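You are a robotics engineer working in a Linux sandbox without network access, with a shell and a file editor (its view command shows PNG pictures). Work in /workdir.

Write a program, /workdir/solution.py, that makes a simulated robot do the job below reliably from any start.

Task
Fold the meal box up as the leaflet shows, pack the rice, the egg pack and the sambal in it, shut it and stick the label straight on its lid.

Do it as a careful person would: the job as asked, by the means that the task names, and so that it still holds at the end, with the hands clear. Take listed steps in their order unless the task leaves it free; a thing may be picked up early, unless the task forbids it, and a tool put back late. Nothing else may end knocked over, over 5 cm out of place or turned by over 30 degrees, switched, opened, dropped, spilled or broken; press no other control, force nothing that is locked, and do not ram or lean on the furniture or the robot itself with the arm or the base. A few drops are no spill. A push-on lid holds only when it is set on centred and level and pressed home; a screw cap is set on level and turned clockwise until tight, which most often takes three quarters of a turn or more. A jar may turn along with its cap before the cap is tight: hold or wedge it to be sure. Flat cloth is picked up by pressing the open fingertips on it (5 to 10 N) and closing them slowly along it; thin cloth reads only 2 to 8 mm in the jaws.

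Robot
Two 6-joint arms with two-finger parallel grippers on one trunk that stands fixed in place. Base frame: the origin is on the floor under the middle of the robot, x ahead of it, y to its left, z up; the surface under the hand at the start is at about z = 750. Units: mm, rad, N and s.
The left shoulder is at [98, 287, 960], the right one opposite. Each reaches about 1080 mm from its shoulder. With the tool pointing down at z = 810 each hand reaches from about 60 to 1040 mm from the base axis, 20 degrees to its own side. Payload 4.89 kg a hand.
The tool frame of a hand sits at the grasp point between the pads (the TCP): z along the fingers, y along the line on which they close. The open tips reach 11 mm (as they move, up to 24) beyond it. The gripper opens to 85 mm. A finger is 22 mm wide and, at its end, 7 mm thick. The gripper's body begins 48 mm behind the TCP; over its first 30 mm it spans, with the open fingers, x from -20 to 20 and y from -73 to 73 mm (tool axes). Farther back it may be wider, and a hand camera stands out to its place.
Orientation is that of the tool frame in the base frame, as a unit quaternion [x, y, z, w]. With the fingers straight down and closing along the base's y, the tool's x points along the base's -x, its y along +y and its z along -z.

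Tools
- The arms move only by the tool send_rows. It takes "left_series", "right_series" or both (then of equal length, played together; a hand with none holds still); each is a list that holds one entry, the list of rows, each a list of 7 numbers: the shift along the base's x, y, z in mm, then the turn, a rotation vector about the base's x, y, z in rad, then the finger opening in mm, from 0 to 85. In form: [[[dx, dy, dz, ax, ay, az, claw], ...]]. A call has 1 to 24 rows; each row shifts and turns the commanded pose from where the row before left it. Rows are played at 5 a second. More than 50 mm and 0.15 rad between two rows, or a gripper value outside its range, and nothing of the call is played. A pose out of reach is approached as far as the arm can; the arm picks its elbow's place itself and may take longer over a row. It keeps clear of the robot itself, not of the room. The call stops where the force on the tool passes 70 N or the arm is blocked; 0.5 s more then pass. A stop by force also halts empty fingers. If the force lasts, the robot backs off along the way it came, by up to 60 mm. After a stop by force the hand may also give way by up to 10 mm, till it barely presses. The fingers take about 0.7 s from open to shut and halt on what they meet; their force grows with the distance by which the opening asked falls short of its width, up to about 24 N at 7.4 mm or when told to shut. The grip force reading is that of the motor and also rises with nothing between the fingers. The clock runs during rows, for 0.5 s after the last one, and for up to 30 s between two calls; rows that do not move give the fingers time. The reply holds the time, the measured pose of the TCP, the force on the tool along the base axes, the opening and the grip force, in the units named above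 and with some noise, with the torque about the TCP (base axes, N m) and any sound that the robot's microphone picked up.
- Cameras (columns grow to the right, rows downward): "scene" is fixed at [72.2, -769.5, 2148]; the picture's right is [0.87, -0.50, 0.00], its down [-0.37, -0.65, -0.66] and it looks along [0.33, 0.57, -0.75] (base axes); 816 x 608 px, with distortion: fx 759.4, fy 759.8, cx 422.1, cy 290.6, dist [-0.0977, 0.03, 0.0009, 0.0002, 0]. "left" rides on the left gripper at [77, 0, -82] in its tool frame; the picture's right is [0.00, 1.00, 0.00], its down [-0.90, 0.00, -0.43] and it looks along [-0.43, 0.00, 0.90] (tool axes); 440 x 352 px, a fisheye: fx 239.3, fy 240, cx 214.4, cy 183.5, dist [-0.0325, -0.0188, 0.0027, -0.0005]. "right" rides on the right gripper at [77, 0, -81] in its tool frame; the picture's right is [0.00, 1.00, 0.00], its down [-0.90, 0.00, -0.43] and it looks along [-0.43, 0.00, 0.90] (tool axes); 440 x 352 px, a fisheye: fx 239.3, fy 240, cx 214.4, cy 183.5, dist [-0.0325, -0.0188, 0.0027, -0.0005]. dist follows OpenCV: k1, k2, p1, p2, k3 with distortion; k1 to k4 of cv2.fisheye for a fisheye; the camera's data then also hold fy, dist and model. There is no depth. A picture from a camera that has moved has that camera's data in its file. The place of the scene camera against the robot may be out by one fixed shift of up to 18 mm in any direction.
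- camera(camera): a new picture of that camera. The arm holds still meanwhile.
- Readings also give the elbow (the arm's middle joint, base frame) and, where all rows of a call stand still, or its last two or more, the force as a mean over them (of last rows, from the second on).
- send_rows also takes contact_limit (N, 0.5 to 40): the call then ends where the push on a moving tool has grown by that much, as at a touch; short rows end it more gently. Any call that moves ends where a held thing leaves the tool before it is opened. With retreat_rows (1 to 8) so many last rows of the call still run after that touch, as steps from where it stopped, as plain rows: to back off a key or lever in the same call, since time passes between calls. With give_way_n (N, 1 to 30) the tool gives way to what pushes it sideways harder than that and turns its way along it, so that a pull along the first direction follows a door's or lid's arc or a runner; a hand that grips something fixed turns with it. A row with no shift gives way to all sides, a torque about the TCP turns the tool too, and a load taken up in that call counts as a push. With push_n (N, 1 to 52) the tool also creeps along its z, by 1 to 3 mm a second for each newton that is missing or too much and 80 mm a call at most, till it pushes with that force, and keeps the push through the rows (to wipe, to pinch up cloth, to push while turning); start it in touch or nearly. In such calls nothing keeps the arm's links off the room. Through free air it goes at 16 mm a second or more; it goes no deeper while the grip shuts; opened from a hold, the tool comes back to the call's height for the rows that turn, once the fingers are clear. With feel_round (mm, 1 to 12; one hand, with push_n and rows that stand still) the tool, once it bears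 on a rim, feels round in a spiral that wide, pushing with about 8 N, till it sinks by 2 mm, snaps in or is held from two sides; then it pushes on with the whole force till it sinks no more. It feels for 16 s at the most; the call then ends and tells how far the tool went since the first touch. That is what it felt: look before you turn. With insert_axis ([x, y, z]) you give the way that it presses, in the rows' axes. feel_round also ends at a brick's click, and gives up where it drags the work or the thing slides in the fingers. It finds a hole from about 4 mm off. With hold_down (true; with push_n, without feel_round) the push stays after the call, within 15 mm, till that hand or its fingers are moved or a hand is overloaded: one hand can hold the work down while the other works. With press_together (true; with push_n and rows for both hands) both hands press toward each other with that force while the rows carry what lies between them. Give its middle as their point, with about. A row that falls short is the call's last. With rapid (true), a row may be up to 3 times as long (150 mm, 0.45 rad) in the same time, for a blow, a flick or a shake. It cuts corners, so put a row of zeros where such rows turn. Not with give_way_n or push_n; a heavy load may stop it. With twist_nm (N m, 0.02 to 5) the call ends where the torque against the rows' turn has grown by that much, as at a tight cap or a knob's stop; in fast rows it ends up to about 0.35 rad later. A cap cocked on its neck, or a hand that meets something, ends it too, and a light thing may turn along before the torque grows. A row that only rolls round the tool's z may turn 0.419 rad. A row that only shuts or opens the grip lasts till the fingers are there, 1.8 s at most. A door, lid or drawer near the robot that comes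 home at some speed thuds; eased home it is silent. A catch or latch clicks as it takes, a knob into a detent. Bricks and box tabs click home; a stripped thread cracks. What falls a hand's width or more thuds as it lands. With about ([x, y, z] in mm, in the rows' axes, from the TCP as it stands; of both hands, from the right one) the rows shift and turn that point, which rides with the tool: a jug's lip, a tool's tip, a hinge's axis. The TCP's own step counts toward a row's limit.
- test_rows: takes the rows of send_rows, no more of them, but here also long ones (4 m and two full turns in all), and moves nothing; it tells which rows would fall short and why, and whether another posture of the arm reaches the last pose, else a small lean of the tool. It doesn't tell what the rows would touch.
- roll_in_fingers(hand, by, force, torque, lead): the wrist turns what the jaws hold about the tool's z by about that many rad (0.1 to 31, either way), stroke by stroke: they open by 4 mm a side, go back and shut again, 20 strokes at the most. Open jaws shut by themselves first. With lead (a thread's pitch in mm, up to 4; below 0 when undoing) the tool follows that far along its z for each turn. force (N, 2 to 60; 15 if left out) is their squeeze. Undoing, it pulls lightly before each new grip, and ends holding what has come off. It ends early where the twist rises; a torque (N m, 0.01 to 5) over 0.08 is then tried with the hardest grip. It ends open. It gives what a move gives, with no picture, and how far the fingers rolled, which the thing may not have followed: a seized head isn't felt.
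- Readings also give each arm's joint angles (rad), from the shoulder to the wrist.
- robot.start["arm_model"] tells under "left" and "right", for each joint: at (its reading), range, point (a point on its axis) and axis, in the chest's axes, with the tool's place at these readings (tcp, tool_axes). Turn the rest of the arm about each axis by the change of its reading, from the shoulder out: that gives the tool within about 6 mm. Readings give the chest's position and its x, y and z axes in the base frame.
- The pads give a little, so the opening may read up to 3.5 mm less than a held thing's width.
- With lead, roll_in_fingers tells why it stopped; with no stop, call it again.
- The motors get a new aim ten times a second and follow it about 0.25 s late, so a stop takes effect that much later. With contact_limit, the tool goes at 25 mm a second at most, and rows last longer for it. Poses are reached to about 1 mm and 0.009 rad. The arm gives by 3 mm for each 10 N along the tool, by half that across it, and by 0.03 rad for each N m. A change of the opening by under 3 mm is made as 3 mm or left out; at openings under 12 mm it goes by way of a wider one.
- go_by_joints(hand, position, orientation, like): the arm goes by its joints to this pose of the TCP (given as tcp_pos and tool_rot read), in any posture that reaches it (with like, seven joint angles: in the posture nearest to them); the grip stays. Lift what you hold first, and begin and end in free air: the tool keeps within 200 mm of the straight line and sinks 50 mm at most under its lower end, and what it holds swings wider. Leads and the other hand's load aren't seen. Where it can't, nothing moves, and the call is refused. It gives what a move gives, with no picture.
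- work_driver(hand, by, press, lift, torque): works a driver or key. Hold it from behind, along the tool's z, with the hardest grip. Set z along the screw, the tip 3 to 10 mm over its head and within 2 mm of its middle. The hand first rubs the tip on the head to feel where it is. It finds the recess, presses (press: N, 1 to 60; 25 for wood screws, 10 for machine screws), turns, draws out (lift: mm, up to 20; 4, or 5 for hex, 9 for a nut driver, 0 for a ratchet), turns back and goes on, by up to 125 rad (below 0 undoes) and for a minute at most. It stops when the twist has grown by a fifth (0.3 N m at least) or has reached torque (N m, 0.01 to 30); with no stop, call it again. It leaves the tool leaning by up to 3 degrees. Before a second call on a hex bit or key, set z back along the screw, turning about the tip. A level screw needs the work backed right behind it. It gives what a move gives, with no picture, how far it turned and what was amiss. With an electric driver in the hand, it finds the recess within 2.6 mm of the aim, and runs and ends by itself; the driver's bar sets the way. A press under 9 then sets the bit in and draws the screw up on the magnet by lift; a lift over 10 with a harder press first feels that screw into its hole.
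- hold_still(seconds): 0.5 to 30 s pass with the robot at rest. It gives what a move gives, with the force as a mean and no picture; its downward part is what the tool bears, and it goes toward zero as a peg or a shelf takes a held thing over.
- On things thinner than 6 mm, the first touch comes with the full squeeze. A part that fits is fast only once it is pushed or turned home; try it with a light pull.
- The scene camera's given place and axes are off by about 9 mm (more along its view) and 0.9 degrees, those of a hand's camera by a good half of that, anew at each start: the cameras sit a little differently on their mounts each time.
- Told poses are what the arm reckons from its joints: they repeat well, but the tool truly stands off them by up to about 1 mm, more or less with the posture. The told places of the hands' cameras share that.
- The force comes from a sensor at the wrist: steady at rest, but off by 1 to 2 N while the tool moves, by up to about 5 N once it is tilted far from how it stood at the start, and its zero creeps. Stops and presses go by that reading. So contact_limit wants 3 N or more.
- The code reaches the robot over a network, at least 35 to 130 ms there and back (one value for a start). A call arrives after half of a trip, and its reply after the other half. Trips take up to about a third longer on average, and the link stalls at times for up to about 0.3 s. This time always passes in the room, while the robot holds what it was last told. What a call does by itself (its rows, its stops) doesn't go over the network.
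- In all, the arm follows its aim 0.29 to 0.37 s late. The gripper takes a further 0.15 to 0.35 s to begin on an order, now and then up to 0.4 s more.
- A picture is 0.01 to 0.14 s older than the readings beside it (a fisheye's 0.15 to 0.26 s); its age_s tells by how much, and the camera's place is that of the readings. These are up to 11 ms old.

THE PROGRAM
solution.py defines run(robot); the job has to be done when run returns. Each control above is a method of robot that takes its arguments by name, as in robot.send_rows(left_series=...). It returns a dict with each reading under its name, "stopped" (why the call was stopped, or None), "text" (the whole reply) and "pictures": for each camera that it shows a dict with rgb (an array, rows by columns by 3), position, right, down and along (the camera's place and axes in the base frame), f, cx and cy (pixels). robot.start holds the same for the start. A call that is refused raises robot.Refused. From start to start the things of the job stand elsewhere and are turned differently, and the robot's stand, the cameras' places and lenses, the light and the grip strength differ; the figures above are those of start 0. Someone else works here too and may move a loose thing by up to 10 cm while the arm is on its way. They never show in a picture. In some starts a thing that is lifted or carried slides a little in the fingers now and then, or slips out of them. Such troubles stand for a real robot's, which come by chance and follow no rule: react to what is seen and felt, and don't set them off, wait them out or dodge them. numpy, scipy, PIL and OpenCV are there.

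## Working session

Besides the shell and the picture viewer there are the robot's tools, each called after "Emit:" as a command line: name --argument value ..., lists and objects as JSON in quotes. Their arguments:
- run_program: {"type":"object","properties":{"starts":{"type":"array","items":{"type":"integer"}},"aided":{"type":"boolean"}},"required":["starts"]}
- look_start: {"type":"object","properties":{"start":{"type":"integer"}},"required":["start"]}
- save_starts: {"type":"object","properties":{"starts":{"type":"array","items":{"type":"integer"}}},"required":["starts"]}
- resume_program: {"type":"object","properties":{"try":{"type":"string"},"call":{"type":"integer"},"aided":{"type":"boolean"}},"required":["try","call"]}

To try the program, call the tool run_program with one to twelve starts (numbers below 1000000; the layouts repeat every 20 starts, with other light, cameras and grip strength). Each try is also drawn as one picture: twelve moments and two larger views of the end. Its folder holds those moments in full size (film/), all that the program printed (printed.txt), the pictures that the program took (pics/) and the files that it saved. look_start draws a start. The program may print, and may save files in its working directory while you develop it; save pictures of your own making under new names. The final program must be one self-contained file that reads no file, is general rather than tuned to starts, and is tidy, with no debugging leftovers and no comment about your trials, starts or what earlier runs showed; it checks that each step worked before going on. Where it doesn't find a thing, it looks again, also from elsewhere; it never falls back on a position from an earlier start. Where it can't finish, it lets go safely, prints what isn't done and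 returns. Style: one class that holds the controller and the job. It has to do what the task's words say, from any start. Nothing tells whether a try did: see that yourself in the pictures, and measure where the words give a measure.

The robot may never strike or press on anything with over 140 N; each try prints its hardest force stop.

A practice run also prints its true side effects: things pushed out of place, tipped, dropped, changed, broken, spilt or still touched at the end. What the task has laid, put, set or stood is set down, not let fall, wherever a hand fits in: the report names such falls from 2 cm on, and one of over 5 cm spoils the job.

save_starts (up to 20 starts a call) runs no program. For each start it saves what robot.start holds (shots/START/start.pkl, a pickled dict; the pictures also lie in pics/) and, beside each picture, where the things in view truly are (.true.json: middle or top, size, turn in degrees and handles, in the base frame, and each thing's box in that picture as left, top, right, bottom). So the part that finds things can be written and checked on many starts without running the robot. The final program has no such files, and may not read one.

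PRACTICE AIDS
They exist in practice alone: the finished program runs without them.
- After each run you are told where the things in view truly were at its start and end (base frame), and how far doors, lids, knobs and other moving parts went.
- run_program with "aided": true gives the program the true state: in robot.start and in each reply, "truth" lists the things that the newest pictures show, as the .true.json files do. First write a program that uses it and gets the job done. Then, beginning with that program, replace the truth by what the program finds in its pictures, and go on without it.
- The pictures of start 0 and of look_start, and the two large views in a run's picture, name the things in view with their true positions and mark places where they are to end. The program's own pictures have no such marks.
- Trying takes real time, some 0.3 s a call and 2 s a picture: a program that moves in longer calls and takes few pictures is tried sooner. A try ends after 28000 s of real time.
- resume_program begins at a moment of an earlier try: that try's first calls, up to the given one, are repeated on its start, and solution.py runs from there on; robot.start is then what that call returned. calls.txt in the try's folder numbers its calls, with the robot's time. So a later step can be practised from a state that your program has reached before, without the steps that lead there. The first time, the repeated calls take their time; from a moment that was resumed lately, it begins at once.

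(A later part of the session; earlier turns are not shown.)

```bash
cd /workdir; ls; wc -l *.py; cat job.py
```

```text
__pycache__
dev.py
fake.py
job.py
lib.py
model.py
pics
runs
shots
solution.py
start0
t1.py
t2.py
tools.py
v
   54 dev.py
   44 fake.py
  285 job.py
   85 lib.py
  121 model.py
   16 solution.py
   23 t1.py
   11 t2.py
   31 tools.py
  670 total
import numpy as np
from scipy.spatial.transform import Rotation as Rot

LEFT, RIGHT = 1, -1
HAND = {LEFT: 'left', RIGHT: 'right'}
DOWN = np.diag([-1.0, 1.0, -1.0])
CARD = 2.6
HALF_U, HALF_V, WALL = 60.4, 98.4, 73.0


def rot(axis, degrees):
    return Rot.from_euler(axis, degrees, degrees=True).as_matrix()


def sin(degrees):
    return np.sin(np.radians(degrees))


def cos(degrees):
    return np.cos(np.radians(degrees))


def tool(turn=0.0, left=0.0, near=0.0):
    """Fingers down, turned about their own axis, the hand leaning to the left and toward the robot."""
    return rot('y', -near) @ rot('x', -left) @ rot('z', turn) @ DOWN


def tip_length(opening):
    """How far the fingertips reach beyond the TCP."""
    return 24 - 57 * (cos(6) - np.sqrt(1 - (opening / 114 - sin(6)) ** 2))


def chain(lengths, bends):
    """Reach and height of the lower free edge of a row of hinged panels."""
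    a = np.cumsum(bends)
    return (np.dot(lengths, cos(a)) + CARD / 2 * sin(a[-1]),
            np.dot(lengths, sin(a)) + CARD / 2 * (1 - cos(a[-1])))


def beside(angle, length, height, lean):
    """Where the shut fingers' tip stands, out from a flap's hinge, when they touch its outside."""
    up = np.arange(0.0, 42)
    half = np.where(up < 7, 3.7 + np.sqrt(3.3 ** 2 - np.maximum(3.3 - up, 0) ** 2), 13)
    x = up * sin(lean) - half * cos(lean)
    z = height + up * cos(lean) + half * sin(lean)
    along = (z - CARD / 2 + CARD / 2 * cos(angle)) / sin(angle)
    face = along * cos(angle) + CARD / 2 * sin(angle)
    return np.max((face - x)[along <= length]), height


class Job:
    def __init__(self, robot):
        self.robot = robot
        self.state = robot.start
        self.aim = {s: self.pose(s) for s in HAND}
        self.grip = {s: float(np.clip(self.read(s, 'gripper_width'), 0, 85)) for s in HAND}
        self.origin = np.array([0.0, 0.0, 750.0])
        self.axes = np.eye(3)
        self.shape = {}

    # ---------------------------------------------------------------- moving
    def read(self, side, what):
        return np.array(self.state[HAND[side] + '_' + what], float)

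    def pose(self, side):
        return self.read(side, 'tcp_pos'), Rot.from_quat(self.read(side, 'tool_rot')).as_matrix()

    def tip(self, side):
        p, r = self.pose(side)
        return self.axes.T @ (p + r[:, 2] * tip_length(self.grip[side]) - self.origin)

    def at(self, point, orientation, opening=0.0, across=0.0):
        r = self.axes @ orientation
        return self.origin + self.axes @ np.array(point, float) - r @ [0, across, tip_length(opening)], r, opening

    def by(self, side, shift, opening=None):
        p, r = self.aim[side]
        return p + self.axes @ np.array(shift, float), r, self.grip[side] if opening is None else opening

    def send(self, rows, **options):
        self.state = self.robot.send_rows(**{HAND[s] + '_series': [r] for s, r in rows.items()}, **options)
        return self.state['stopped']

    def move(self, ways, step=48.0, turn=0.145, rest=0, **options):
        rows = {}
        for side, way in ways.items():
            (p0, r0), rows[side] = self.aim[side], []
            for p, r, opening, *pace in way:
                d, w = p - p0, Rot.from_matrix(r @ r0.T).as_rotvec()
                n = int(max(1, np.ceil(np.linalg.norm(d) / (pace[0] if pace else step)), np.ceil(np.linalg.norm(w) / turn)))
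                rows[side] += [[*map(float, d / n), *map(float, w / n), float(opening)]] * n
                p0, r0 = p, r
        count = max(map(len, rows.values())) + rest
        for r in rows.values():
            r += [[0.0] * 6 + r[-1][6:]] * (count - len(r))
        stopped = None
        for i in range(0, count, 24):
            stopped = self.send({s: r[i:i + 24] for s, r in rows.items()}, **options)
            for side, r in rows.items():
                self.grip[side] = r[i:i + 24][-1][6]
            if stopped:
                break
        for side, way in ways.items():
            self.aim[side] = self.pose(side) if stopped else way[-1][:2]
        return stopped

    def push(self, side, direction, force, rows=8, **options):
        self.send({side: [[0.0] * 6 + [self.grip[side]]] * rows}, push_n=force,
                  insert_axis=[float(x) for x in self.axes @ direction], **options)
        self.aim[side] = self.pose(side)

    def withdraw(self, side, shift, **options):
        goal = self.by(side, shift)
        if self.move({side: [goal]}, rest=1, **options):
            self.move({side: [goal]}, rest=1, **options)
        self.aim[side] = self.pose(side)

    def hold(self, side, force):
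        self.push(side, [0, 0, -1], force, hold_down=True)

    def wait(self, seconds):
        self.state = self.robot.hold_still(seconds=seconds)

    def note(self, text):
        pass

    # ---------------------------------------------------------------- folding
    def catch_edge(self, side, inward, force):
        self.push(side, [0, 0, -1], 4, rows=7)
        self.note('landed')
        self.push(side, inward, force, rows=9)
        self.note('edge')

    def lift_back(self):
        normal = np.array([0.944, -0.33, 0])
        r = tool(70.7)
        start = np.array([231.5, -120, 0]) + 13 * normal
        holder = tool(-90, left=30)
        self.move({LEFT: [self.at([-15, 0, 60], holder, 30), self.at([-15, 0, 10], holder, 30)],
                   RIGHT: [self.at(start + [0, 0, 120], r), self.at(start + [0, 0, 2.5], r)]})
        self.hold(LEFT, 32)
        self.note('held')
        self.catch_edge(RIGHT, -normal, 9)
        way = []
        for angle in (1, 2.5, 5, 8, 12, 17, 22, 28, 34, 40, 46, 52, 58, 64, 70):
            x, z = chain([WALL, 96], [angle, min(0.7 * angle, 10)])
            way.append(self.by(RIGHT, [x - 169, 0, z]))
        self.move({RIGHT: way}, step=18)
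        self.note('back lift')
        self.move({RIGHT: way[::-1][1:7]}, step=25)
        self.withdraw(RIGHT, [25, -10, 0])
        self.note('back lifted')

    def lift_front(self):
        r = tool(90)
        here = self.tip(RIGHT)
        self.move({RIGHT: [self.by(RIGHT, [0, -20, 60]), self.at([50, -170, 170], r), self.at([-147, -90, 90], r),
                           self.at([-147, -22, 40], r), self.at([-147, -22, 2.5], r)]})
        self.catch_edge(RIGHT, [1, 0, 0], 12)
        way = [self.by(RIGHT, [75 * (1 - cos(a)), 0, WALL * sin(a)]) for a in range(3, 49, 3)]
        self.move({RIGHT: way})
        self.note('front lift')
        self.withdraw(RIGHT, [-34, 0, -12])
        self.note('front lifted')

    def hold_flat_side(self, side, worker_way):
        r = tool(-90 * side, left=15 * side)
        self.withdraw(side, [0, 10 * side, 15])
        self.move({side: [self.at([0, 190 * side, 110], r, 80), self.at([0, 205 * side, 8], r, 80)], -side: worker_way})
        self.hold(side, 28)
        self.note('held')

    def fold_walls(self):
        r = tool(90)

        def front(angle, lead=0.0):
            lean = np.interp(angle, [50, 120], [22, 5])
            x, z = beside(angle, WALL, WALL * sin(angle) - 16 * (sin(angle) if angle > 90 else 1), lean)
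            return self.at([-HALF_U - x + lead, 50, z], tool(90, near=lean))

        self.hold_flat_side(LEFT, [front(19, -10)])
        angles = [(19, 3), (26, 3), (33, 3), (41, 2), (50, 1), (60,), (70,), (80,), (90,), (100,), (110,), (120,), (130,), (138,), (144,), (149,)]
        for i in range(0, 16, 8):
            self.locate()
            self.move({RIGHT: [front(*a) for a in angles[i:i + 8]]}, step=15)
            self.note('front')
        self.wait(5)
        self.note('front held')
        self.move({RIGHT: [front(a) for a in (130, 115, 100, 85, 72)]}, step=20)
        self.note('front done')
        self.shape['F'] = 86

        def back(angle, radius, v, lead=0.0):
            x, z = beside(angle, radius, radius * sin(angle) - np.interp(angle, [30, 90], [25, 20]) * (sin(angle) if angle > 90 else 1), 0)
            return self.at([HALF_U + x - lead, v, z], r)

        self.move({RIGHT: [self.at([-110, 0, 110], r), self.at([60, -160, 150], r), self.at([250, -135, 150], r), back(25, 176, -114, -15)]})
        self.note('behind')
        self.locate()
        path = [(a, 176, -114, 6) for a in (25, 34, 43, 54, 65, 75, 85, 95, 105, 115)] + [(122, 160, -80), (128, 125, -30), (132, 103, 15), (138, 103, 15), (143, 103, 15), (147, 103, 15)]
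        for i in range(0, 16, 4):
            self.move({RIGHT: [back(*p) for p in path[i:i + 4]]}, step=25)
            self.note('back')
        self.wait(5)
        self.note('back held')
        self.move({RIGHT: [back(*p) for p in path[::-1][3:11]]}, step=35)
        self.withdraw(RIGHT, [15, -70, 0])
        self.note('back done')
        self.shape['B'] = 86

    def fold_ears(self, side):
        def ear(end, angle, gap=0.0):
            r = rot('z', 4 * side) @ tool(0, left=side * np.interp(angle, [0, 90], [51, 55]))
            along = np.array([-end * sin(angle), side * cos(angle), 0])
            out = np.array([end * cos(angle), side * sin(angle), 0])
            corner = max(-out @ r @ [x, y, -4] + 4 * np.hypot(*(out @ r)[::2]) for x in (-7, 7) for y in (-7, 7))
            return self.at(np.array([end * HALF_U, side * 95, 22]) + 36 * along + (CARD / 2 + corner + gap) * out, r)

        def shifted(pose, shift):
            return (pose[0] + self.axes @ np.array(shift, float), *pose[1:])

        for end in (1, -1):
            first = ear(end, 0, 14)
            self.move({side: [shifted(first, [0, 75 * side, 90]), shifted(first, [0, 40 * side, 25]), first]})
            self.note('at ear')
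            self.locate()
            angles = [0, 15, 30, 45, 60, 75, 90, 105, 120, 134, 146, 156]
            for i in range(0, 12, 6):
                self.move({side: [ear(end, a) for a in angles[i:i + 6]]}, step=14)
                self.note('ear')
            self.wait(4)
            self.note('ear held')
            self.move({side: [ear(end, a) for a in (130, 110, 90, 70)] + [shifted(ear(end, 70), [0, 50 * side, 40]), shifted(ear(end, 70), [0, 95 * side, 90])]}, step=30)
            self.note('ear done')

    def roll_side(self, side):
        other = -side
        holder = tool(-45 * other, left=8 * other, near=5)
        self.withdraw(other, [0, 0, 15])
        start = np.array([0, side * (247.5 + 14), 0])
        self.move({other: [self.at([-25, 190 * other, 120], holder), self.at([-15, 45 * other, 110], holder), self.at([-3, 33 * other, 6], holder)],
                   side: [self.by(side, [0, 0, 40], 0), self.at(start + [0, 0, 120], tool()), self.at(start + [0, 0, 2.5], tool())]})
        self.hold(other, 28)
        self.locate()
        self.note('held')
        self.catch_edge(side, [0, -side, 0], 9)
        lengths, way = [WALL, 6.9, 69.3], []
        for angle in (0.7, 2, 4, 7, 11, 17, 24, 32, 40, 48):
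            kink = min(1.4 * angle, 20)
            x, z = chain(lengths, [angle, kink / 2, kink / 2])
            way.append(self.by(side, [0, side * (x - sum(lengths)), z]))
        for i in range(0, 10, 5):
            self.move({side: way[i:i + 5]}, step=18)
            self.note('side lift')
        self.move({side: way[::-1][1:5]}, step=25)
        self.withdraw(side, [0, 22 * side, 0])
        self.note('side lifted')
        self.locate()

        def pusher(angle, kink, lead=0.0):
            x, z = chain(lengths[:2], [angle, kink / 2])
            slope = angle + kink
            lean = np.interp(slope, [60, 130], [0, 12])
            dx, dz = beside(slope, lengths[2], lengths[2] * sin(slope) - np.interp(slope, [30, 90], [24, 15]) * (sin(slope) if slope > 90 else 1), lean)
            return self.at([-3, side * (HALF_V + x + dx - lead), z + dz], tool(0, left=lean * side, near=lean * 0.8))

        def roller(x, z, opening, lean):
            return self.at([-3, side * (HALF_V + x), z - 3.3], tool(0, left=lean * side, near=10), opening, across=-side * (opening / 2 + 3.5))

        self.move({side: [pusher(17, 2, -14)]})
        for way in ([pusher(17, 2, 4), pusher(26, 10, 3), pusher(38, 16, 2), pusher(52, 18)],
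                    [pusher(66, 18), pusher(80, 18), pusher(91, 22), pusher(91, 40)],
                    [roller(-46, 116, 30, 12), roller(-55, 100, 64, 12), roller(-58, 84, 64, 10)],
                    [roller(-57, 70, 55, 5), roller(-56.5, 57, 55, 0), roller(-56.5, 44, 55, 0)]):
            self.move({side: way}, step=14)
            self.note('roll')
        for gs in ((49, 43, 37), (31, 25, 19), (13, 9.5, 0)):
            self.move({side: [roller(-2 - max(g, 9.5), 44, max(g, 9.5), 0)[:2] + (g,) for g in gs]}, rest=1)
            self.note('pinch')
        self.wait(1)
        self.note('pinched')
        self.move({side: [self.by(side, [0, 0, 0], 36)]}, rest=3)
        self.note('opened')
        self.move({side: [self.by(side, [0, 0, 60]), self.by(side, [-20, 60 * side, 110])]})
        self.note('rolled')
```

```bash
cd /workdir; cat dev.py; cat solution.py; cat tools.py
```

```text
import numpy as np, time
from job import *
from lib import SH
np.set_printoptions(precision=1,suppress=True,linewidth=200)
import pickle
class Tape:
    """records calls; on a resume, serves the first n calls from an earlier try's tape"""
    def __init__(s,robot,tr=None,n=0):
        s.r=robot; s.Refused=robot.Refused; s.n=n; s._n=0
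        s.tape=pickle.load(open(f'/workdir/runs/{tr}/tape.pkl','rb'))[:n+1] if tr else [('start',{},robot.start)]
        s.start=s.tape[0][2]
    @property
    def live(s): return s._n>=s.n
    def __getattr__(s,name):
        def call(**kw):
            s._n+=1
            if s._n<=s.n:
                nm,k,r=s.tape[s._n]
                if nm!=name: raise RuntimeError(f'tape mismatch at {s._n}: {nm} vs {name}')
                return r
            r=getattr(s.r,name)(**kw); s.tape.append((name,kw,r)); return r
        return call
    def save(s): pickle.dump(s.tape,open('tape.pkl','wb'))
class Dev(Job):
    def __init__(s,robot):
        super().__init__(robot); s.t0=time.time(); s.truth={}; s.last={}; s.eat(s.state); s.locate()
    def eat(s,r):
        s.truth={t['name']:t for t in r.get('truth',[])}
    def locate(s):
        if 'meal box' not in s.truth: s.pic()
        b=s.truth['meal box']; s.origin=np.array([b['centre'][0],b['centre'][1],750.]); s.axes=rot('z',b['yaw']+90)
    def pic(s,c='scene'):
        r=s.robot.camera(camera=c); s.eat(r); return r['pictures'][c]
    def send(s,rows,**o):
        st=super().send(rows,**o); s.eat(s.state)
        x=[l for l in s.state['text'].split('\n') if not l.startswith(('left','right','chest','clock','stopped: None','stops so')) and l.strip()]
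        if x and getattr(s.robot,'live',1): print('     >>',x)
        return st
    def wait(s,t): super().wait(t); s.eat(s.state)
    def note(s,tag):
        o=f'{tag} #{s.robot._n} t={s.state["clock"]}'
        for h in HAND:
            cur=np.r_[s.tip(h),s.read(h,'force')]
            if np.abs(cur-s.last.get(h,cur+9)).max()<1.5: continue
            s.last[h]=cur; o+=f' |{HAND[h][0]} {s.tip(h)} F{s.axes.T@s.read(h,"force")} w{s.read(h,"gripper_width"):.0f}'
        now={SH[n]:t['now'] for n,t in s.truth.items() if n in SH}
        a=' '.join(f'{k}={v:.0f}' for k,v in now.items() if abs(v-s.last.get(k,0))>0.9)
        s.last.update({k:v for k,v in now.items() if abs(v-s.last.get(k,0))>0.9})
        b=s.truth.get('meal box')
        if b:
            d=s.axes.T@(np.array(b['centre'])-s.origin-[0,0,1]); y=b['yaw']+90-np.degrees(np.arctan2(s.axes[1,0],s.axes[0,0]))
            if np.abs(d).max()>1.1 or abs(y)>0.5 or b['tilt']: a+=f" box{d} yaw{y:.0f} tilt{b['tilt']}"
        import re
        if getattr(s.robot,'live',1): print(re.sub(r' +',' ',o+' | '+a).replace('[ ','['))
import sys; sys.path.insert(0,'/workdir')
from dev import *
def run(robot):
    t=Tape(robot)
    try:
        d=Dev(t)
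        d.move({RIGHT:[d.at([60,-120,330],tool())],LEFT:[d.at([0,200,300],tool(-30))]}); d.pic()
        d.lift_back()
        d.lift_front(); d.pic()
        d.fold_walls(); d.pic()
        d.fold_ears(RIGHT)
        d.hold_flat_side(RIGHT,[d.by(LEFT,[0,0,100])]); d.pic()
        d.fold_ears(LEFT); d.pic()
        d.roll_side(LEFT); d.pic()
        print(time.time()-d.t0)
    finally: t.save()
import json,pickle,numpy as np,cv2
def truth(n):
    d={}
    for c in ('scene','left','right'):
        for t in json.load(open(f'shots/{n}/pics/000_{c}.true.json'))['things']:
            d.setdefault(t['name'],t)
    return d
def start(n): return pickle.load(open(f'shots/{n}/start.pkl','rb'))
def project(cam,P):
    P=np.asarray(P,float); d=P-np.array(cam['position'])
    x=d@np.array(cam['right']); y=d@np.array(cam['down']); z=d@np.array(cam['along'])
    k=cam['dist']
    if cam['model']=='fisheye':
        r=np.hypot(x,y)+1e-9; t=np.arctan2(r,z)
        td=t*(1+k[0]*t**2+k[1]*t**4+k[2]*t**6+k[3]*t**8)
        u=td*x/r; v=td*y/r
    else:
        a=x/z;b=y/z;r2=a*a+b*b
        g=1+k[0]*r2+k[1]*r2**2+k[4]*r2**3
        u=a*g+2*k[2]*a*b+k[3]*(r2+2*a*a); v=b*g+k[2]*(r2+2*b*b)+2*k[3]*a*b
    return np.stack([cam['f']*u+cam['cx'],cam['fy']*v+cam['cy']],-1)
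def load(f):
    c=json.load(open(f.replace('.png','.json'))); c['bgr']=cv2.imread(f); return c
def rect(cam,o,ex,ey,w,h,s=1.0,img=None):
    u,v=np.meshgrid(np.arange(int(w*s))/s,np.arange(int(h*s))/s)
    P=np.array(o,float)+u[...,None]*np.array(ex)+v[...,None]*np.array(ey)
    m=project(cam,P).astype(np.float32)
    return cv2.remap(cam['bgr'] if img is None else img,m[...,0],m[...,1],cv2.INTER_CUBIC)
def grid(ims,n):
    ims=list(ims); ims+=[ims[0]*0]*(-len(ims)%n)
    return np.vstack([np.hstack(ims[i:i+n]) for i in range(0,len(ims),n)])
```

```bash
cd /workdir; cat model.py; cat fake.py; cat t2.py
```

```text
"""Offline geometry: hand, box panels, arm kinematics."""
import numpy as np, cv2
from functools import lru_cache
from scipy.spatial.transform import Rotation as Rot
from lib import Rx,Ry,Rz,DOWN
def tipz(g):
    p0=np.radians(-6); return 24-57*(np.cos(p0)-np.cos(np.arcsin(g/114+np.sin(p0))))
def prism(yh,x0,x1):
    return [np.array([[x,y,24-h] for y,h in yh]) for x in (x0,x1)]
def bar(a,b,w):
    a=np.array(a,float);b=np.array(b,float);d=(b-a)/np.linalg.norm(b-a);n=np.array([-d[1],d[0]])*w/2
    return [a-n-d*w/3,a+n-d*w/3,b+n+d*w/3,b-n+d*w/3]
@lru_cache(None)
def hand(g):
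    t=24-tipz(g); y=g/2; P={}
    k=np.array([np.interp(g,[0,30,85],[60,64,67]),np.interp(g,[0,30,85],[94,101,118])])
    for s,n in ((1,'+'),(-1,'-')):
        m=lambda L:[(s*a,b) for a,b in L]
        P['pad'+n]=prism(m([(y,t),(y+7,t),(y+7,t+40),(y,t+40)]),-11,11)
        P['back'+n]=prism(m([(y+7,t+7),(y+13,t+7),(y+13,t+45),(y+7,t+45)]),-11,11)
        P['foll'+n]=prism(m([(y+5,t+42),(y+15,t+43),(y+30,t+48),(y+30,t+58),(y+5,t+54)]),-14,14)
        P['coup'+n]=prism(m(bar((y+25,t+53),k,12)),-14,14)
        P['link'+n]=prism(m(bar((y+8,t+50),(13,110),12)),-19.5,19.5)
        P['drv'+n]=prism(m(bar(k,(32,108),13)),-14,14)
    P['palm']=prism([(-28,78),(28,78),(44,105),(40,130),(-40,130),(-44,105)],-17,17)
    a=np.linspace(0,2*np.pi,12,endpoint=False)
    P['body']=[np.stack([40*np.cos(a),40*np.sin(a),0*a+24-h],1) for h in (115,215)]
    P['wrist']=[np.stack([45*np.cos(a),45*np.sin(a),0*a+24-h],1) for h in (215,325)]
    P['box']=prism([(-20,108),(20,108),(20,160),(-20,160)],-60,-36)
    q=np.array([(62,114),(86,102),(101,140),(78,150)])
    P['cam']=[np.array([[x,yy,24-h] for x,h in q]) for yy in (-20,20)]
    q=np.array([(36,142),(72,126),(78,138),(40,156)])
    P['brk']=[np.array([[x,yy,24-h] for x,h in q]) for yy in (-10,10)]
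    return P
@lru_cache(None)
def cloud(g,d=4.0):
    out={}
    for n,(A,B) in hand(g).items():
        pts=[]; dd=d*(2 if n in('body','wrist') else 1)
        ring=lambda Q:np.vstack([np.linspace(Q[i],Q[(i+1)%len(Q)],int(np.linalg.norm(A[i]-A[(i+1)%len(Q)])/dd)+2) for i in range(len(Q))])
        a,b=ring(A),ring(B)
        for f in np.linspace(0,1,int(np.linalg.norm(A[0]-B[0])/dd)+2): pts.append(a+(b-a)*f)
        for r in (a,b):
            for f in (0.33,0.66): pts.append(r.mean(0)+(r-r.mean(0))*f)
        out[n]=np.vstack(pts)
    return out
def rectp(u0,u1,v0,v1): return [(u0,v0),(u1,v0),(u1,v1),(u0,v1)]
def panels(**a):
    """name -> (R,t,outline in flat coordinates); angles in degrees"""
    out={}; I=(np.eye(3),np.array([0,0,1.3]))
    def fold(par,R,piv):
        piv=np.array(piv,float); return par[0]@R, par[0]@(piv-R@piv)+par[1]
    g=lambda k:a.get(k,0)
    F=fold(I,Ry(g('F')),(-60.4,0,0)); B=fold(I,Ry(-g('B')),(60.4,0,0)); L=fold(B,Ry(-g('lid')),(133.5,0,0)); T=fold(L,Ry(-g('tuck')),(251,0,0))
    out['base']=I+(rectp(-60.4,60.4,-98.4,98.4),); out['F']=F+(rectp(-133.5,-60.4,-95,95),); out['B']=B+(rectp(60.4,133.5,-95,95),)
    out['lid']=L+(rectp(133.5,251,-87,87),); out['tuck']=T+([(251,-82),(297,-82),(311,-76),(317,-62),(317,62),(311,76),(297,82),(251,82)],)
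    for s,n in ((1,'L'),(-1,'R')):
        m=lambda P,k=1:[(k*u,s*v) for u,v in P]
        ear=[(63,95),(130,95),(130,127),(116,150),(63,150)]
        out[n+'fe']=fold(F,Rx(s*g(n+'fe')),(0,s*95,0))+(m(ear,-1),)
        out[n+'be']=fold(B,Rx(s*g(n+'be')),(0,s*95,0))+(m(ear),)
        out[n+'wing']=fold(L,Rx(s*g(n+'wing')),(0,s*86.9,0))+(m([(135,87),(142,110),(157,130),(185,147),(205,152.5),(220,153),(243,87)]),)
        O=fold(I,Rx(s*g(n+'out')),(0,s*98.4,0)); W=fold(O,Rx(s*g(n+'top')),(0,s*171.3,0)); N=fold(W,Rx(s*g(n+'in')),(0,s*178.2,0))
        out[n+'out']=O+(m(rectp(-62,62,98.4,171.3)),); out[n+'top']=W+(m(rectp(-60,60,171.3,178.2)),); out[n+'in']=N+(m([(-57.5,178.2),(57.5,178.2),(54.5,249),(-54.5,249)]),)
    return out
def pdist(P,R,t,poly):
    q=(P-t)@R; poly=np.array(poly,float); a=poly; b=np.roll(poly,-1,0); e=b-a
    w=q[:,None,:2]-a[None]; f=np.clip((w*e).sum(-1)/(e*e).sum(-1),0,1); d=np.linalg.norm(w-f[...,None]*e,axis=-1).min(1)
    c=e[None,:,0]*w[...,1]-e[None,:,1]*w[...,0]; ins=(c>=0).all(1)|(c<=0).all(1)
    z=np.abs(q[:,2])
    return np.where(ins,z-1.3,np.hypot(d,np.maximum(z-1.3,0)))
def clear(p,R,g,pan,lim=12,skip=()):
    """list of (distance, part, panel) under lim; p = TCP in the box frame"""
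    out=[]
    for n,c in cloud(round(g)).items():
        P=c@R.T+p
        if P[:,2].min()<lim: out.append((round(P[:,2].min(),1),n,'table'))
        for k,(Rk,t,poly) in pan.items():
            if k in skip: continue
            if np.abs((P-t)@Rk[:,2]).min()>lim+2: continue
            d=pdist(P,Rk,t,poly).min()
            if d<lim: out.append((round(d,1),n,k))
    return sorted(out)
def render(pan,hands,az=-30,el=30,s=1.1,size=(440,400),c=(20,0,90)):
    from scipy.spatial import ConvexHull
    V=(Rz(az)@Ry(el)); f,r,u=V[:,0],-V[:,1],V[:,2]
    polys=[]
    for k,(R,t,poly) in pan.items(): polys.append((np.array([R@[a,b,0]+t for a,b in poly]),(140,190,220)))
    for p,R,g in hands:
        for n,(A,B) in hand(round(g)).items():
            A=A@R.T+p;B=B@R.T+p; col=(90,90,200) if n=='cam' else (130,130,130)
            polys+=[(A,col),(B,col)]+[(np.array([A[i],A[(i+1)%len(A)],B[(i+1)%len(A)],B[i]]),col) for i in range(len(A))]
    W,H=size; im=np.full((H,W,3),255,np.uint8); zb=np.full((H,W),1e9); yy,xx=np.mgrid[:H,:W]
    for Q,col in polys:
        Q=Q-np.array(c); x=W/2+s*Q@r; y=H/2-s*Q@u; z=Q@f
        n=np.cross(Q[1]-Q[0],Q[2]-Q[1]); n/=np.linalg.norm(n)+1e-9
        if abs(n@f)<0.02: continue
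        co=np.linalg.lstsq(np.stack([x,y,0*x+1],1),z,rcond=None)[0]
        m=np.zeros((H,W),np.uint8); pts=np.round(np.stack([x,y],1)).astype(np.int32); cv2.fillPoly(m,[pts],1); cv2.polylines(m,[pts],True,2)
        zz=co[0]*xx+co[1]*yy+co[2]; k=(m>0)&(zz<zb); zb[k]=zz[k]
        im[k]=np.array(col)*(0.6+0.4*abs(n@f)); im[k&(m==2)]=40
    return im
class Arm:
    J=[0,1,3,4,5,6]
    def __init__(s,m,chest=(0,0,960)):
        s.at=np.array(m['at'])[s.J]; s.ax=np.array(m['axis'])[s.J]; s.ax/=np.linalg.norm(s.ax,axis=1)[:,None]; s.pt=np.array(m['point'])[s.J]+chest
        s.rng=np.array(m['range'])[s.J]; s.tcp=np.array(m['tcp'])+chest; s.R=Rot.from_matrix(np.array(m['tool_axes']).T).as_matrix(); s.q=s.at.copy()
    def fk(s,q):
        R=np.eye(3); t=np.zeros(3); A=[];P=[]
        Rs=Rot.from_rotvec(s.ax*(q-s.at)[:,None]).as_matrix()
        for Rj,a,p in zip(Rs,s.ax,s.pt):
            A.append(R@a); P.append(R@p+t); t=R@(p-Rj@p)+t; R=R@Rj
        return R@s.tcp+t,R@s.R,np.array(A),np.array(P)
    def ik(s,p,R,q=None,n=30):
        q=(s.q if q is None else q).copy()
        for _ in range(n):
            pp,RR,A,P=s.fk(q); e=np.r_[(p-pp)/200,Rot.from_matrix(R@RR.T).as_rotvec()]
            J=np.vstack([np.cross(A,pp-P).T/200,A.T])
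            if np.abs(e).max()<5e-4: break
            d=J.T@np.linalg.solve(J@J.T+1e-3*np.eye(6),e); d*=min(1,0.3/np.abs(d).max()); q=np.clip(q+d,s.rng[:,0],s.rng[:,1])
        return q,np.linalg.norm(e[:3])*200,np.degrees(np.linalg.norm(e[3:])),np.linalg.svd(J)[1][-1]
"""Kinematic stand-in for the robot: checks reach, joint limits and clearances offline."""
import numpy as np
from scipy.spatial.transform import Rotation as Rot
import tools, model
class Fake:
    class Refused(Exception): pass
    def __init__(s,n,check=True):
        s.start=tools.start(n); s.T=tools.truth(n); s.start['truth']=list(s.T.values()); s._n=0; s.clock=0; s.job=None; s.log=[]; s.check=check
        s.arm={h:model.Arm(s.start['arm_model'][h]) for h in('left','right')}
        s.cmd={h:[np.array(s.start[h+'_tcp_pos'],float),Rot.from_quat(s.start[h+'_tool_rot']).as_matrix(),85] for h in s.arm}
    def reply(s):
        r=dict(s.start); s._n+=1; r['clock']=round(s.clock,1); r['text']=''; r['stopped']=None
        for h,(p,R,g) in s.cmd.items():
            r[h+'_tcp_pos']=p.copy(); r[h+'_tool_rot']=Rot.from_matrix(R).as_quat(); r[h+'_gripper_width']=g
        return r
    def send_rows(s,left_series=None,right_series=None,push_n=None,insert_axis=None,**o):
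        S={h:x[0] for h,x in(('left',left_series),('right',right_series)) if x}
        N=len(list(S.values())[0]); assert N<=24
        for i in range(N):
            for h,rows in S.items():
                r=np.array(rows[i]); c=s.cmd[h]; k=3 if o.get('rapid') else 1
                assert np.linalg.norm(r[:3])<=50*k and np.linalg.norm(r[3:6])<=0.15*k,r
                c[0]=c[0]+r[:3]; c[1]=Rot.from_rotvec(r[3:6]).as_matrix()@c[1]; c[2]=r[6]
                if push_n and i==0: c[0]=c[0]+np.array(insert_axis)*(3.2 if insert_axis[2] else 6.8)
                a=s.arm[h]; q,e,er,sv=a.ik(c[0],c[1]); dq=np.abs(q-a.q).max(); a.q=q
                s.log.append(dict(n=s._n+1,h=h,p=c[0],R=c[1],g=c[2],q=q,e=e,er=er,sv=sv,dq=dq,shape=dict(s.job.shape),o=s.job.origin,B=s.job.axes,tag=getattr(s.job,'tag','')))
        s.clock+=0.2*N+0.65
        return s.reply()
    def hold_still(s,seconds): s.clock+=seconds+0.15; return s.reply()
    def camera(s,camera): s._n+=1; return dict(pictures={camera:None},truth=s.start['truth'])
def report(f,geo=True,lim=6):
    seen={}
    for L in f.log:
        a=f.arm[L['h']]; m=np.minimum(L['q']-a.rng[:,0],a.rng[:,1]-L['q']); out=[]
        if L['e']>1.5 or L['er']>1: out.append(('reach',-round(L['e'])))
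        if m.min()<0.1: out.append((f'limit{m.argmin()}',round(m.min(),2)))
        if L['sv']<0.12: out.append(('sing',round(L['sv'],2)))
        if geo:
            p=L['B'].T@(L['p']-L['o']); R=L['B'].T@L['R']
            for d,part,pan in model.clear(p,R,L['g'],model.panels(**L['shape']),lim):
                if part[:3] not in('pad','bac'): out.append((part+'/'+pan,d))
        for k,v in out:
            key=(L['n'],L['tag'],L['h'][0],k); seen[key]=min(v,seen.get(key,1e9))
    return seen
from fake import *
from dev import *
class D(Dev):
    def note(s,t): s.tag=t
for n in range(1):
    f=Fake(n); d=D(f); f.job=d
    d.move({RIGHT:[d.at([60,-120,330],tool())],LEFT:[d.at([0,200,300],tool(-30))]})
    d.lift_back(); d.lift_front(); d.fold_walls(); d.fold_ears(RIGHT); d.shape.update(Rfe=88,Rbe=88)
    d.hold_flat_side(RIGHT,[d.by(LEFT,[0,0,100])]); d.fold_ears(LEFT); d.shape.update(Lfe=88,Lbe=88)
    d.roll_side(LEFT); d.shape.update(Lout=90,Ltop=90,Lin=90); d.roll_side(RIGHT)
    r=report(f,n==0); print(n,round(f.clock),{k:float(v) for k,v in r.items()})
```

View /workdir/runs/002_start0/pics/033_right.png

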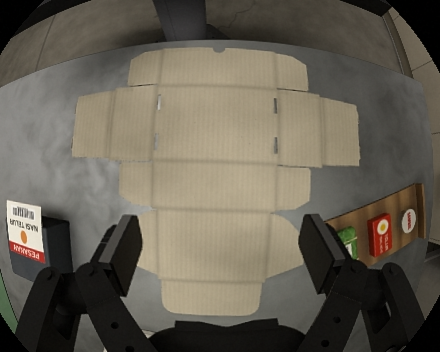

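```bash
cd /workdir; cat runs/022_start0/printed.txt | cut -c1-220; ls v; ls runs/022_start0 runs/022_start0/film; cat lib.py | head -40
```

```text
held #4 t=7.1 |l [-14.5 0.2 7.4] F[-6. -0.2 32.3] w32 |r [243.3 -124.7 2.5] F[0.1 0.8 0.5] w0 | 
landed #5 t=9.2 |r [243.5 -124.3 -0.1] F[0.6 0.4 3.3] w0 | 
edge #6 t=11.8 |r [237.8 -122.6 0. ] F[9.4 -3.2 0.9] w0 | 
back lift #7 t=15.5 |r [108.5 -121.8 162.1] F[-0.2 0.5 -0.3] w0 | B=12
back lifted #9 t=18.6 |l [-14.6 0.2 7.5] F[-2.8 0.6 32.2] w32 |r [220.8 -132.1 105.8] F[-0.2 0.1 -0.3] w0 | 
landed #11 t=24.4 |r [-146.4 -21.2 -0.1] F[1.5 0.4 2.6] w0 | 
edge #12 t=26.9 |r [-138.2 -21.4 -0.1] F[-9.7 -0.1 7.4] w0 | 
front lift #13 t=30.9 |r [-113.3 -21.9 53.2] F[-9.4 -1.8 5.1] w0 | F=48
front lifted #14 t=32.0 |r [-143.6 -21.7 40.1] F[0.3 0.2 -0.4] w0 | F=19
     >> ['stopped in row 2 (left hand): the held thing left the tool; the commanded pose is now the measured one']
held #19 t=38.6 |l [0.7 204.9 2.4] F[-2.2 -5.4 27.2] w86 |r [-147.1 49.3 8. ] F[-0.3 0.1 -0.6] w0 | B=14
front #20 t=40.9 |r [-84.6 50. 56.1] F[-3.4 1.6 -0.7] w0 | F=78 box[2. 0.1 1. ] yaw1 tilt0
front #21 t=43.2 |r [-21.4 50.1 35.4] F[-9.5 -2.6 12.5] w0 | F=140 Lfe=-6 Rfe=-6
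front held #22 t=48.8 |r [-19.9 50.2 33.5] F[-4.6 -0.5 8. ] w0 | F=144 Lfe=-16 Rfe=-16
front done #23 t=50.5 |r [-92.6 49.6 54.3] F[-0. 0.8 -0.7] w0 | F=83 Lfe=-3 Rfe=-3
behind #24 t=54.2 |r [248.3 -114. 50.1] F[-0. 0.7 -0.1] w0 | lid=4
back #25 t=56.4 |l [0.2 205.7 2. ] F[-3.9 1.9 26.4] w86 |r [174.9 -117.3 123.3] F[6.5 -6.7 6.2] w0 | Rwing=11 lid=30 B=27 box[-7. 1.9 0. ] yaw-2 tilt0
back #26 t=58.9 |r [54.3 -114.2 155.9] F[0.4 0.6 -0.2] w0 | Rwing=1 box[-7. 1.9 1. ] yaw-2 tilt0
back #27 t=61.4 |r [5.6 -30.2 83.2] F[0.2 0.4 -0.5] w0 | B=11 box[-7. 1.9 1. ] yaw-2 tilt0
back #28 t=63.3 |r [-0. 14.5 45.7] F[0.1 0.6 -0.3] w0 | box[-7. 1.9 1. ] yaw-2 tilt0
back held #29 t=69.1 | box[-6. 1.9 1. ] yaw-2 tilt0
back done #31 t=73.5 |r [128.6 -184.1 149.3] F[-0.1 0.6 0.1] w0 | box[-6. 1.9 1. ] yaw-2 tilt0
at ear #33 t=78.2 |l [0.3 205.7 2. ] F[-2.3 1.6 27.4] w86 |r [87.8 -132.1 21.3] F[-0.3 -0.9 1.1] w0 | box[-6. 0.9 1. ] yaw-2 tilt0
ear #34 t=80.4 |r [28.2 -112.5 20.7] F[0.3 -1.2 1. ] w0 | 
ear #35 t=82.3 |r [36.1 -67.8 21.5] F[-0.1 -0.9 0.7] w0 | 
ear held #36 t=86.9 | 
ear done #37 t=90.5 |r [30.9 -210.7 111.3] F[0.1 -0.6 0.9] w0 | 
at ear #38 t=92.5 |r [-85.8 -131.5 20.8] F[0.7 -0.9 0.8] w0 | 
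ear #39 t=94.6 |r [-26.4 -111.4 21.5] F[-0.3 -2.2 1.7] w0 | Rfe=72 box[3. 0.2 1. ] yaw1 tilt0
ear #40 t=96.5 |r [-32.8 -68. 21.6] F[0.7 -2.1 0.8] w0 | Rfe=153 F=76 box[3. 0.2 1. ] yaw1 tilt0
ear held #41 t=101.1 | box[3. 0.2 1. ] yaw1 tilt0
ear done #42 t=103.8 |r [-28. -209.8 110.7] F[0.1 -0.5 0.8] w0 | Rfe=89 box[3. 0.2 1. ] yaw1 tilt0
     >> ['stopped in row 3 (left hand): the held thing left the tool; the commanded pose is now the measured one']
held #45 t=108.7 |l [-1.5 203.3 67.4] F[-0.3 -0.5 1.2] w81 |r [-23.9 -220.9 98.4] F[0.4 -0.3 1.6] w81 | box[5. 0.3 14. ] yaw1 tilt13
at ear #47 t=112.5 |l [87.5 131.5 22.1] F[-1.2 -0.5 3. ] w0 |r [-23.8 -221.2 83.4] F[-0.5 -0.9 1.7] w81 | box[5. 0.3 14. ] yaw1 tilt13
ear #48 t=114.4 |l [28.3 112. 22.6] F[-1.2 0.4 2.9] w0 |r [-32.7 -220.8 83.4] F[-0.2 -1. 1.5] w81 | B=13 box[0. 0. 14.] yaw0 tilt13
ear #49 t=116.3 |l [35. 66.6 21.6] F[-1.1 -0.2 3.1] w0 | box[0. 0. 14.] yaw0 tilt13
ear held #50 t=121.0 | box[0. 0. 14.] yaw0 tilt13
ear done #51 t=123.7 |l [29.1 210.1 112.4] F[-0.8 -0.9 2.8] w0 | box[0. 0. 14.] yaw0 tilt13
at ear #52 t=125.6 |l [-86.6 131. 21.8] F[-0.9 -0.2 3.5] w0 | box[0. 0. 14.] yaw0 tilt13
ear #53 t=127.9 |l [-27.4 110.6 21.4] F[-1. -0.1 3.3] w0 | Lfe=-1 box[26. -0.1 16. ] yaw-9 tilt15
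ear #54 t=129.8 |l [-34.3 67.2 21.9] F[-1.2 -0.1 2.8] w0 | box[31.5 -14.9 17. ] yaw-6 tilt16
ear held #55 t=134.4 | box[31.5 -14.9 17. ] yaw-6 tilt16
ear done #56 t=137.1 |l [-28.5 210. 111.6] F[-0.8 -0.1 2.8] w0 | box[33.5 -12.8 17. ] yaw-7 tilt16
held #60 t=145.1 |l [-63.9 268.6 2.2] F[-0.1 -0.4 0.5] w0 |r [-31.3 -23.9 3.9] F[-4.8 -5.7 28.9] w0 | F=72 B=14
landed #61 t=147.2 |l [-63.4 268.6 -0.2] F[-0. -0.4 4.4] w0 | 
edge #62 t=149.8 |l [-63.6 260.4 -0.1] F[0. 2.5 4.5] w0 | 
side lift #63 t=152.4 |l [-63.8 251. 44.7] F[0.5 -0.6 0.5] w0 | box[0.8 1.1 0. ] yaw0 tilt0
side lift #64 t=154.9 |l [-63.6 190.1 122.7] F[0.3 -0.2 0.1] w0 | box[0.8 1.1 0. ] yaw0 tilt0
side lifted #66 t=157.6 |l [-63.6 264.2 64. ] F[0.2 -0.6 0.4] w0 | box[0.8 1.1 0. ] yaw0 tilt0
roll #68 t=161.7 |l [-2.5 185.1 111.8] F[0.7 -0.1 -0.1] w0 | 
roll #69 t=164.6 |l [-3.4 66.4 122.8] F[-0.7 -0.6 0.6] w0 |r [-31.8 -24.5 3.9] F[-3.3 -4.6 28.7] w0 | 
roll #70 t=166.5 |l [-1.8 75.3 75.3] F[-0.2 -0.7 0.6] w64 |r [-31.8 -24.5 3.9] F[-3.9 -5.1 30.2] w0 | 
roll #71 t=167.8 |l [-2.8 73. 41.8] F[0. 1.7 2. ] w55 | 
pinch #72 t=169.4 |l [-2.9 81.2 41.4] F[0.2 -1.2 0. ] w37 |r [-31.7 -24.5 3.9] F[-3.8 -3.9 28.6] w0 | 
pinch #73 t=170.9 |l [-3.2 90.2 41.1] F[-0. -1.2 -0.3] w19 | 
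pinch #74 t=173.2 |l [-2.9 95. 41.4] F[-0.2 -0.9 -0.2] w0 | 
pinched #75 t=174.8 | 
opened #76 t=176.9 | 
rolled #77 t=178.4 |l [-23.1 155.3 152.1] F[-0. -1. -0.4] w36 | 
378.2832591533661
a.png
b.png
scenes0.png
scenes1.png
scenes2.png
scenes3.png
scenes4.png
runs/022_start0:
calls.txt
film
film.png
pics
printed.txt
solution.py
tape.pkl

runs/022_start0/film:
00_0s.png
01_16s.png
02_31s.png
03_49s.png
04_61s.png
05_80s.png
06_92s.png
07_109s.png
08_124s.png
09_145s.png
10_165s.png
11_178s.png
import numpy as np, time, cv2
from scipy.spatial.transform import Rotation as Rot, Slerp
np.set_printoptions(precision=1,suppress=True,linewidth=200)
DOWN=Rot.from_quat([0,1,0,0]).as_matrix()
def Rz(a): return Rot.from_euler('z',a,degrees=True).as_matrix()
def Ry(a): return Rot.from_euler('y',a,degrees=True).as_matrix()
def Rx(a): return Rot.from_euler('x',a,degrees=True).as_matrix()
def unit(v): v=np.array(v,float); return v/np.linalg.norm(v)
SH={'meal box front wall':'F','meal box back wall':'B','meal box lid':'lid','meal box tuck flap':'tuck'}
for s in ('left','right'):
    for k,n in (('front ear','fe'),('back ear','be'),('outer wall','out'),('wall top','top'),('inner wall','in'),('lid wing','wing')):
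        SH[f'meal box {s} {k}']=s[0].upper()+n
class Dev:
    def __init__(s,r):
        s.r=r; s.st=r.start; s.cmd={}; s.g={}; s.t0=time.time()
        for h in ('left','right'):
            s.sync(h); s.g[h]=float(np.clip(s.st[h+'_gripper_width'],0,85))
        s.box()
    def sync(s,h): s.cmd[h]=s.pose(h)
    def pose(s,h): return np.array(s.st[h+'_tcp_pos'],float),Rot.from_quat(s.st[h+'_tool_rot']).as_matrix()
    def thing(s,n):
        for t in s.st.get('truth',[]):
            if t['name']==n: return t
    def box(s):
        b=s.thing('meal box')
        if b: s.o=np.array([b['centre'][0],b['centre'][1],750.]); s.B=Rz(b['yaw']+90)
    def P(s,u,v=None,z=None): return s.o+s.B@np.array(u if v is None else [u,v,z],float)
    def tip(s,h,L=24):
        p,R=s.pose(h); return s.B.T@(p+R[:,2]*L-s.o)
    def T(s,p,R,g=None,at=(0,0,24)):
        """pose with tool point `at` on box point p, orientation R in the box frame"""
        R=s.B@R; return (s.P(p)-R@np.array(at,float),R,g)
    def rows(s,h,way,step,turn):
        p0,R0=s.cmd[h]; g=s.g[h]; segs=[]
        for p,R,gg in way:
            d=p-p0; w=Rot.from_matrix(R@R0.T).as_rotvec(); g=g if gg is None else gg
            segs.append((d,w,g,int(max(1,np.ceil(np.linalg.norm(d)/step),np.ceil(np.linalg.norm(w)/turn)))))
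            p0,R0=p,R
        return segs
    def move(s,step=45,turn=0.14,still=0,left=None,right=None,**kw):
```

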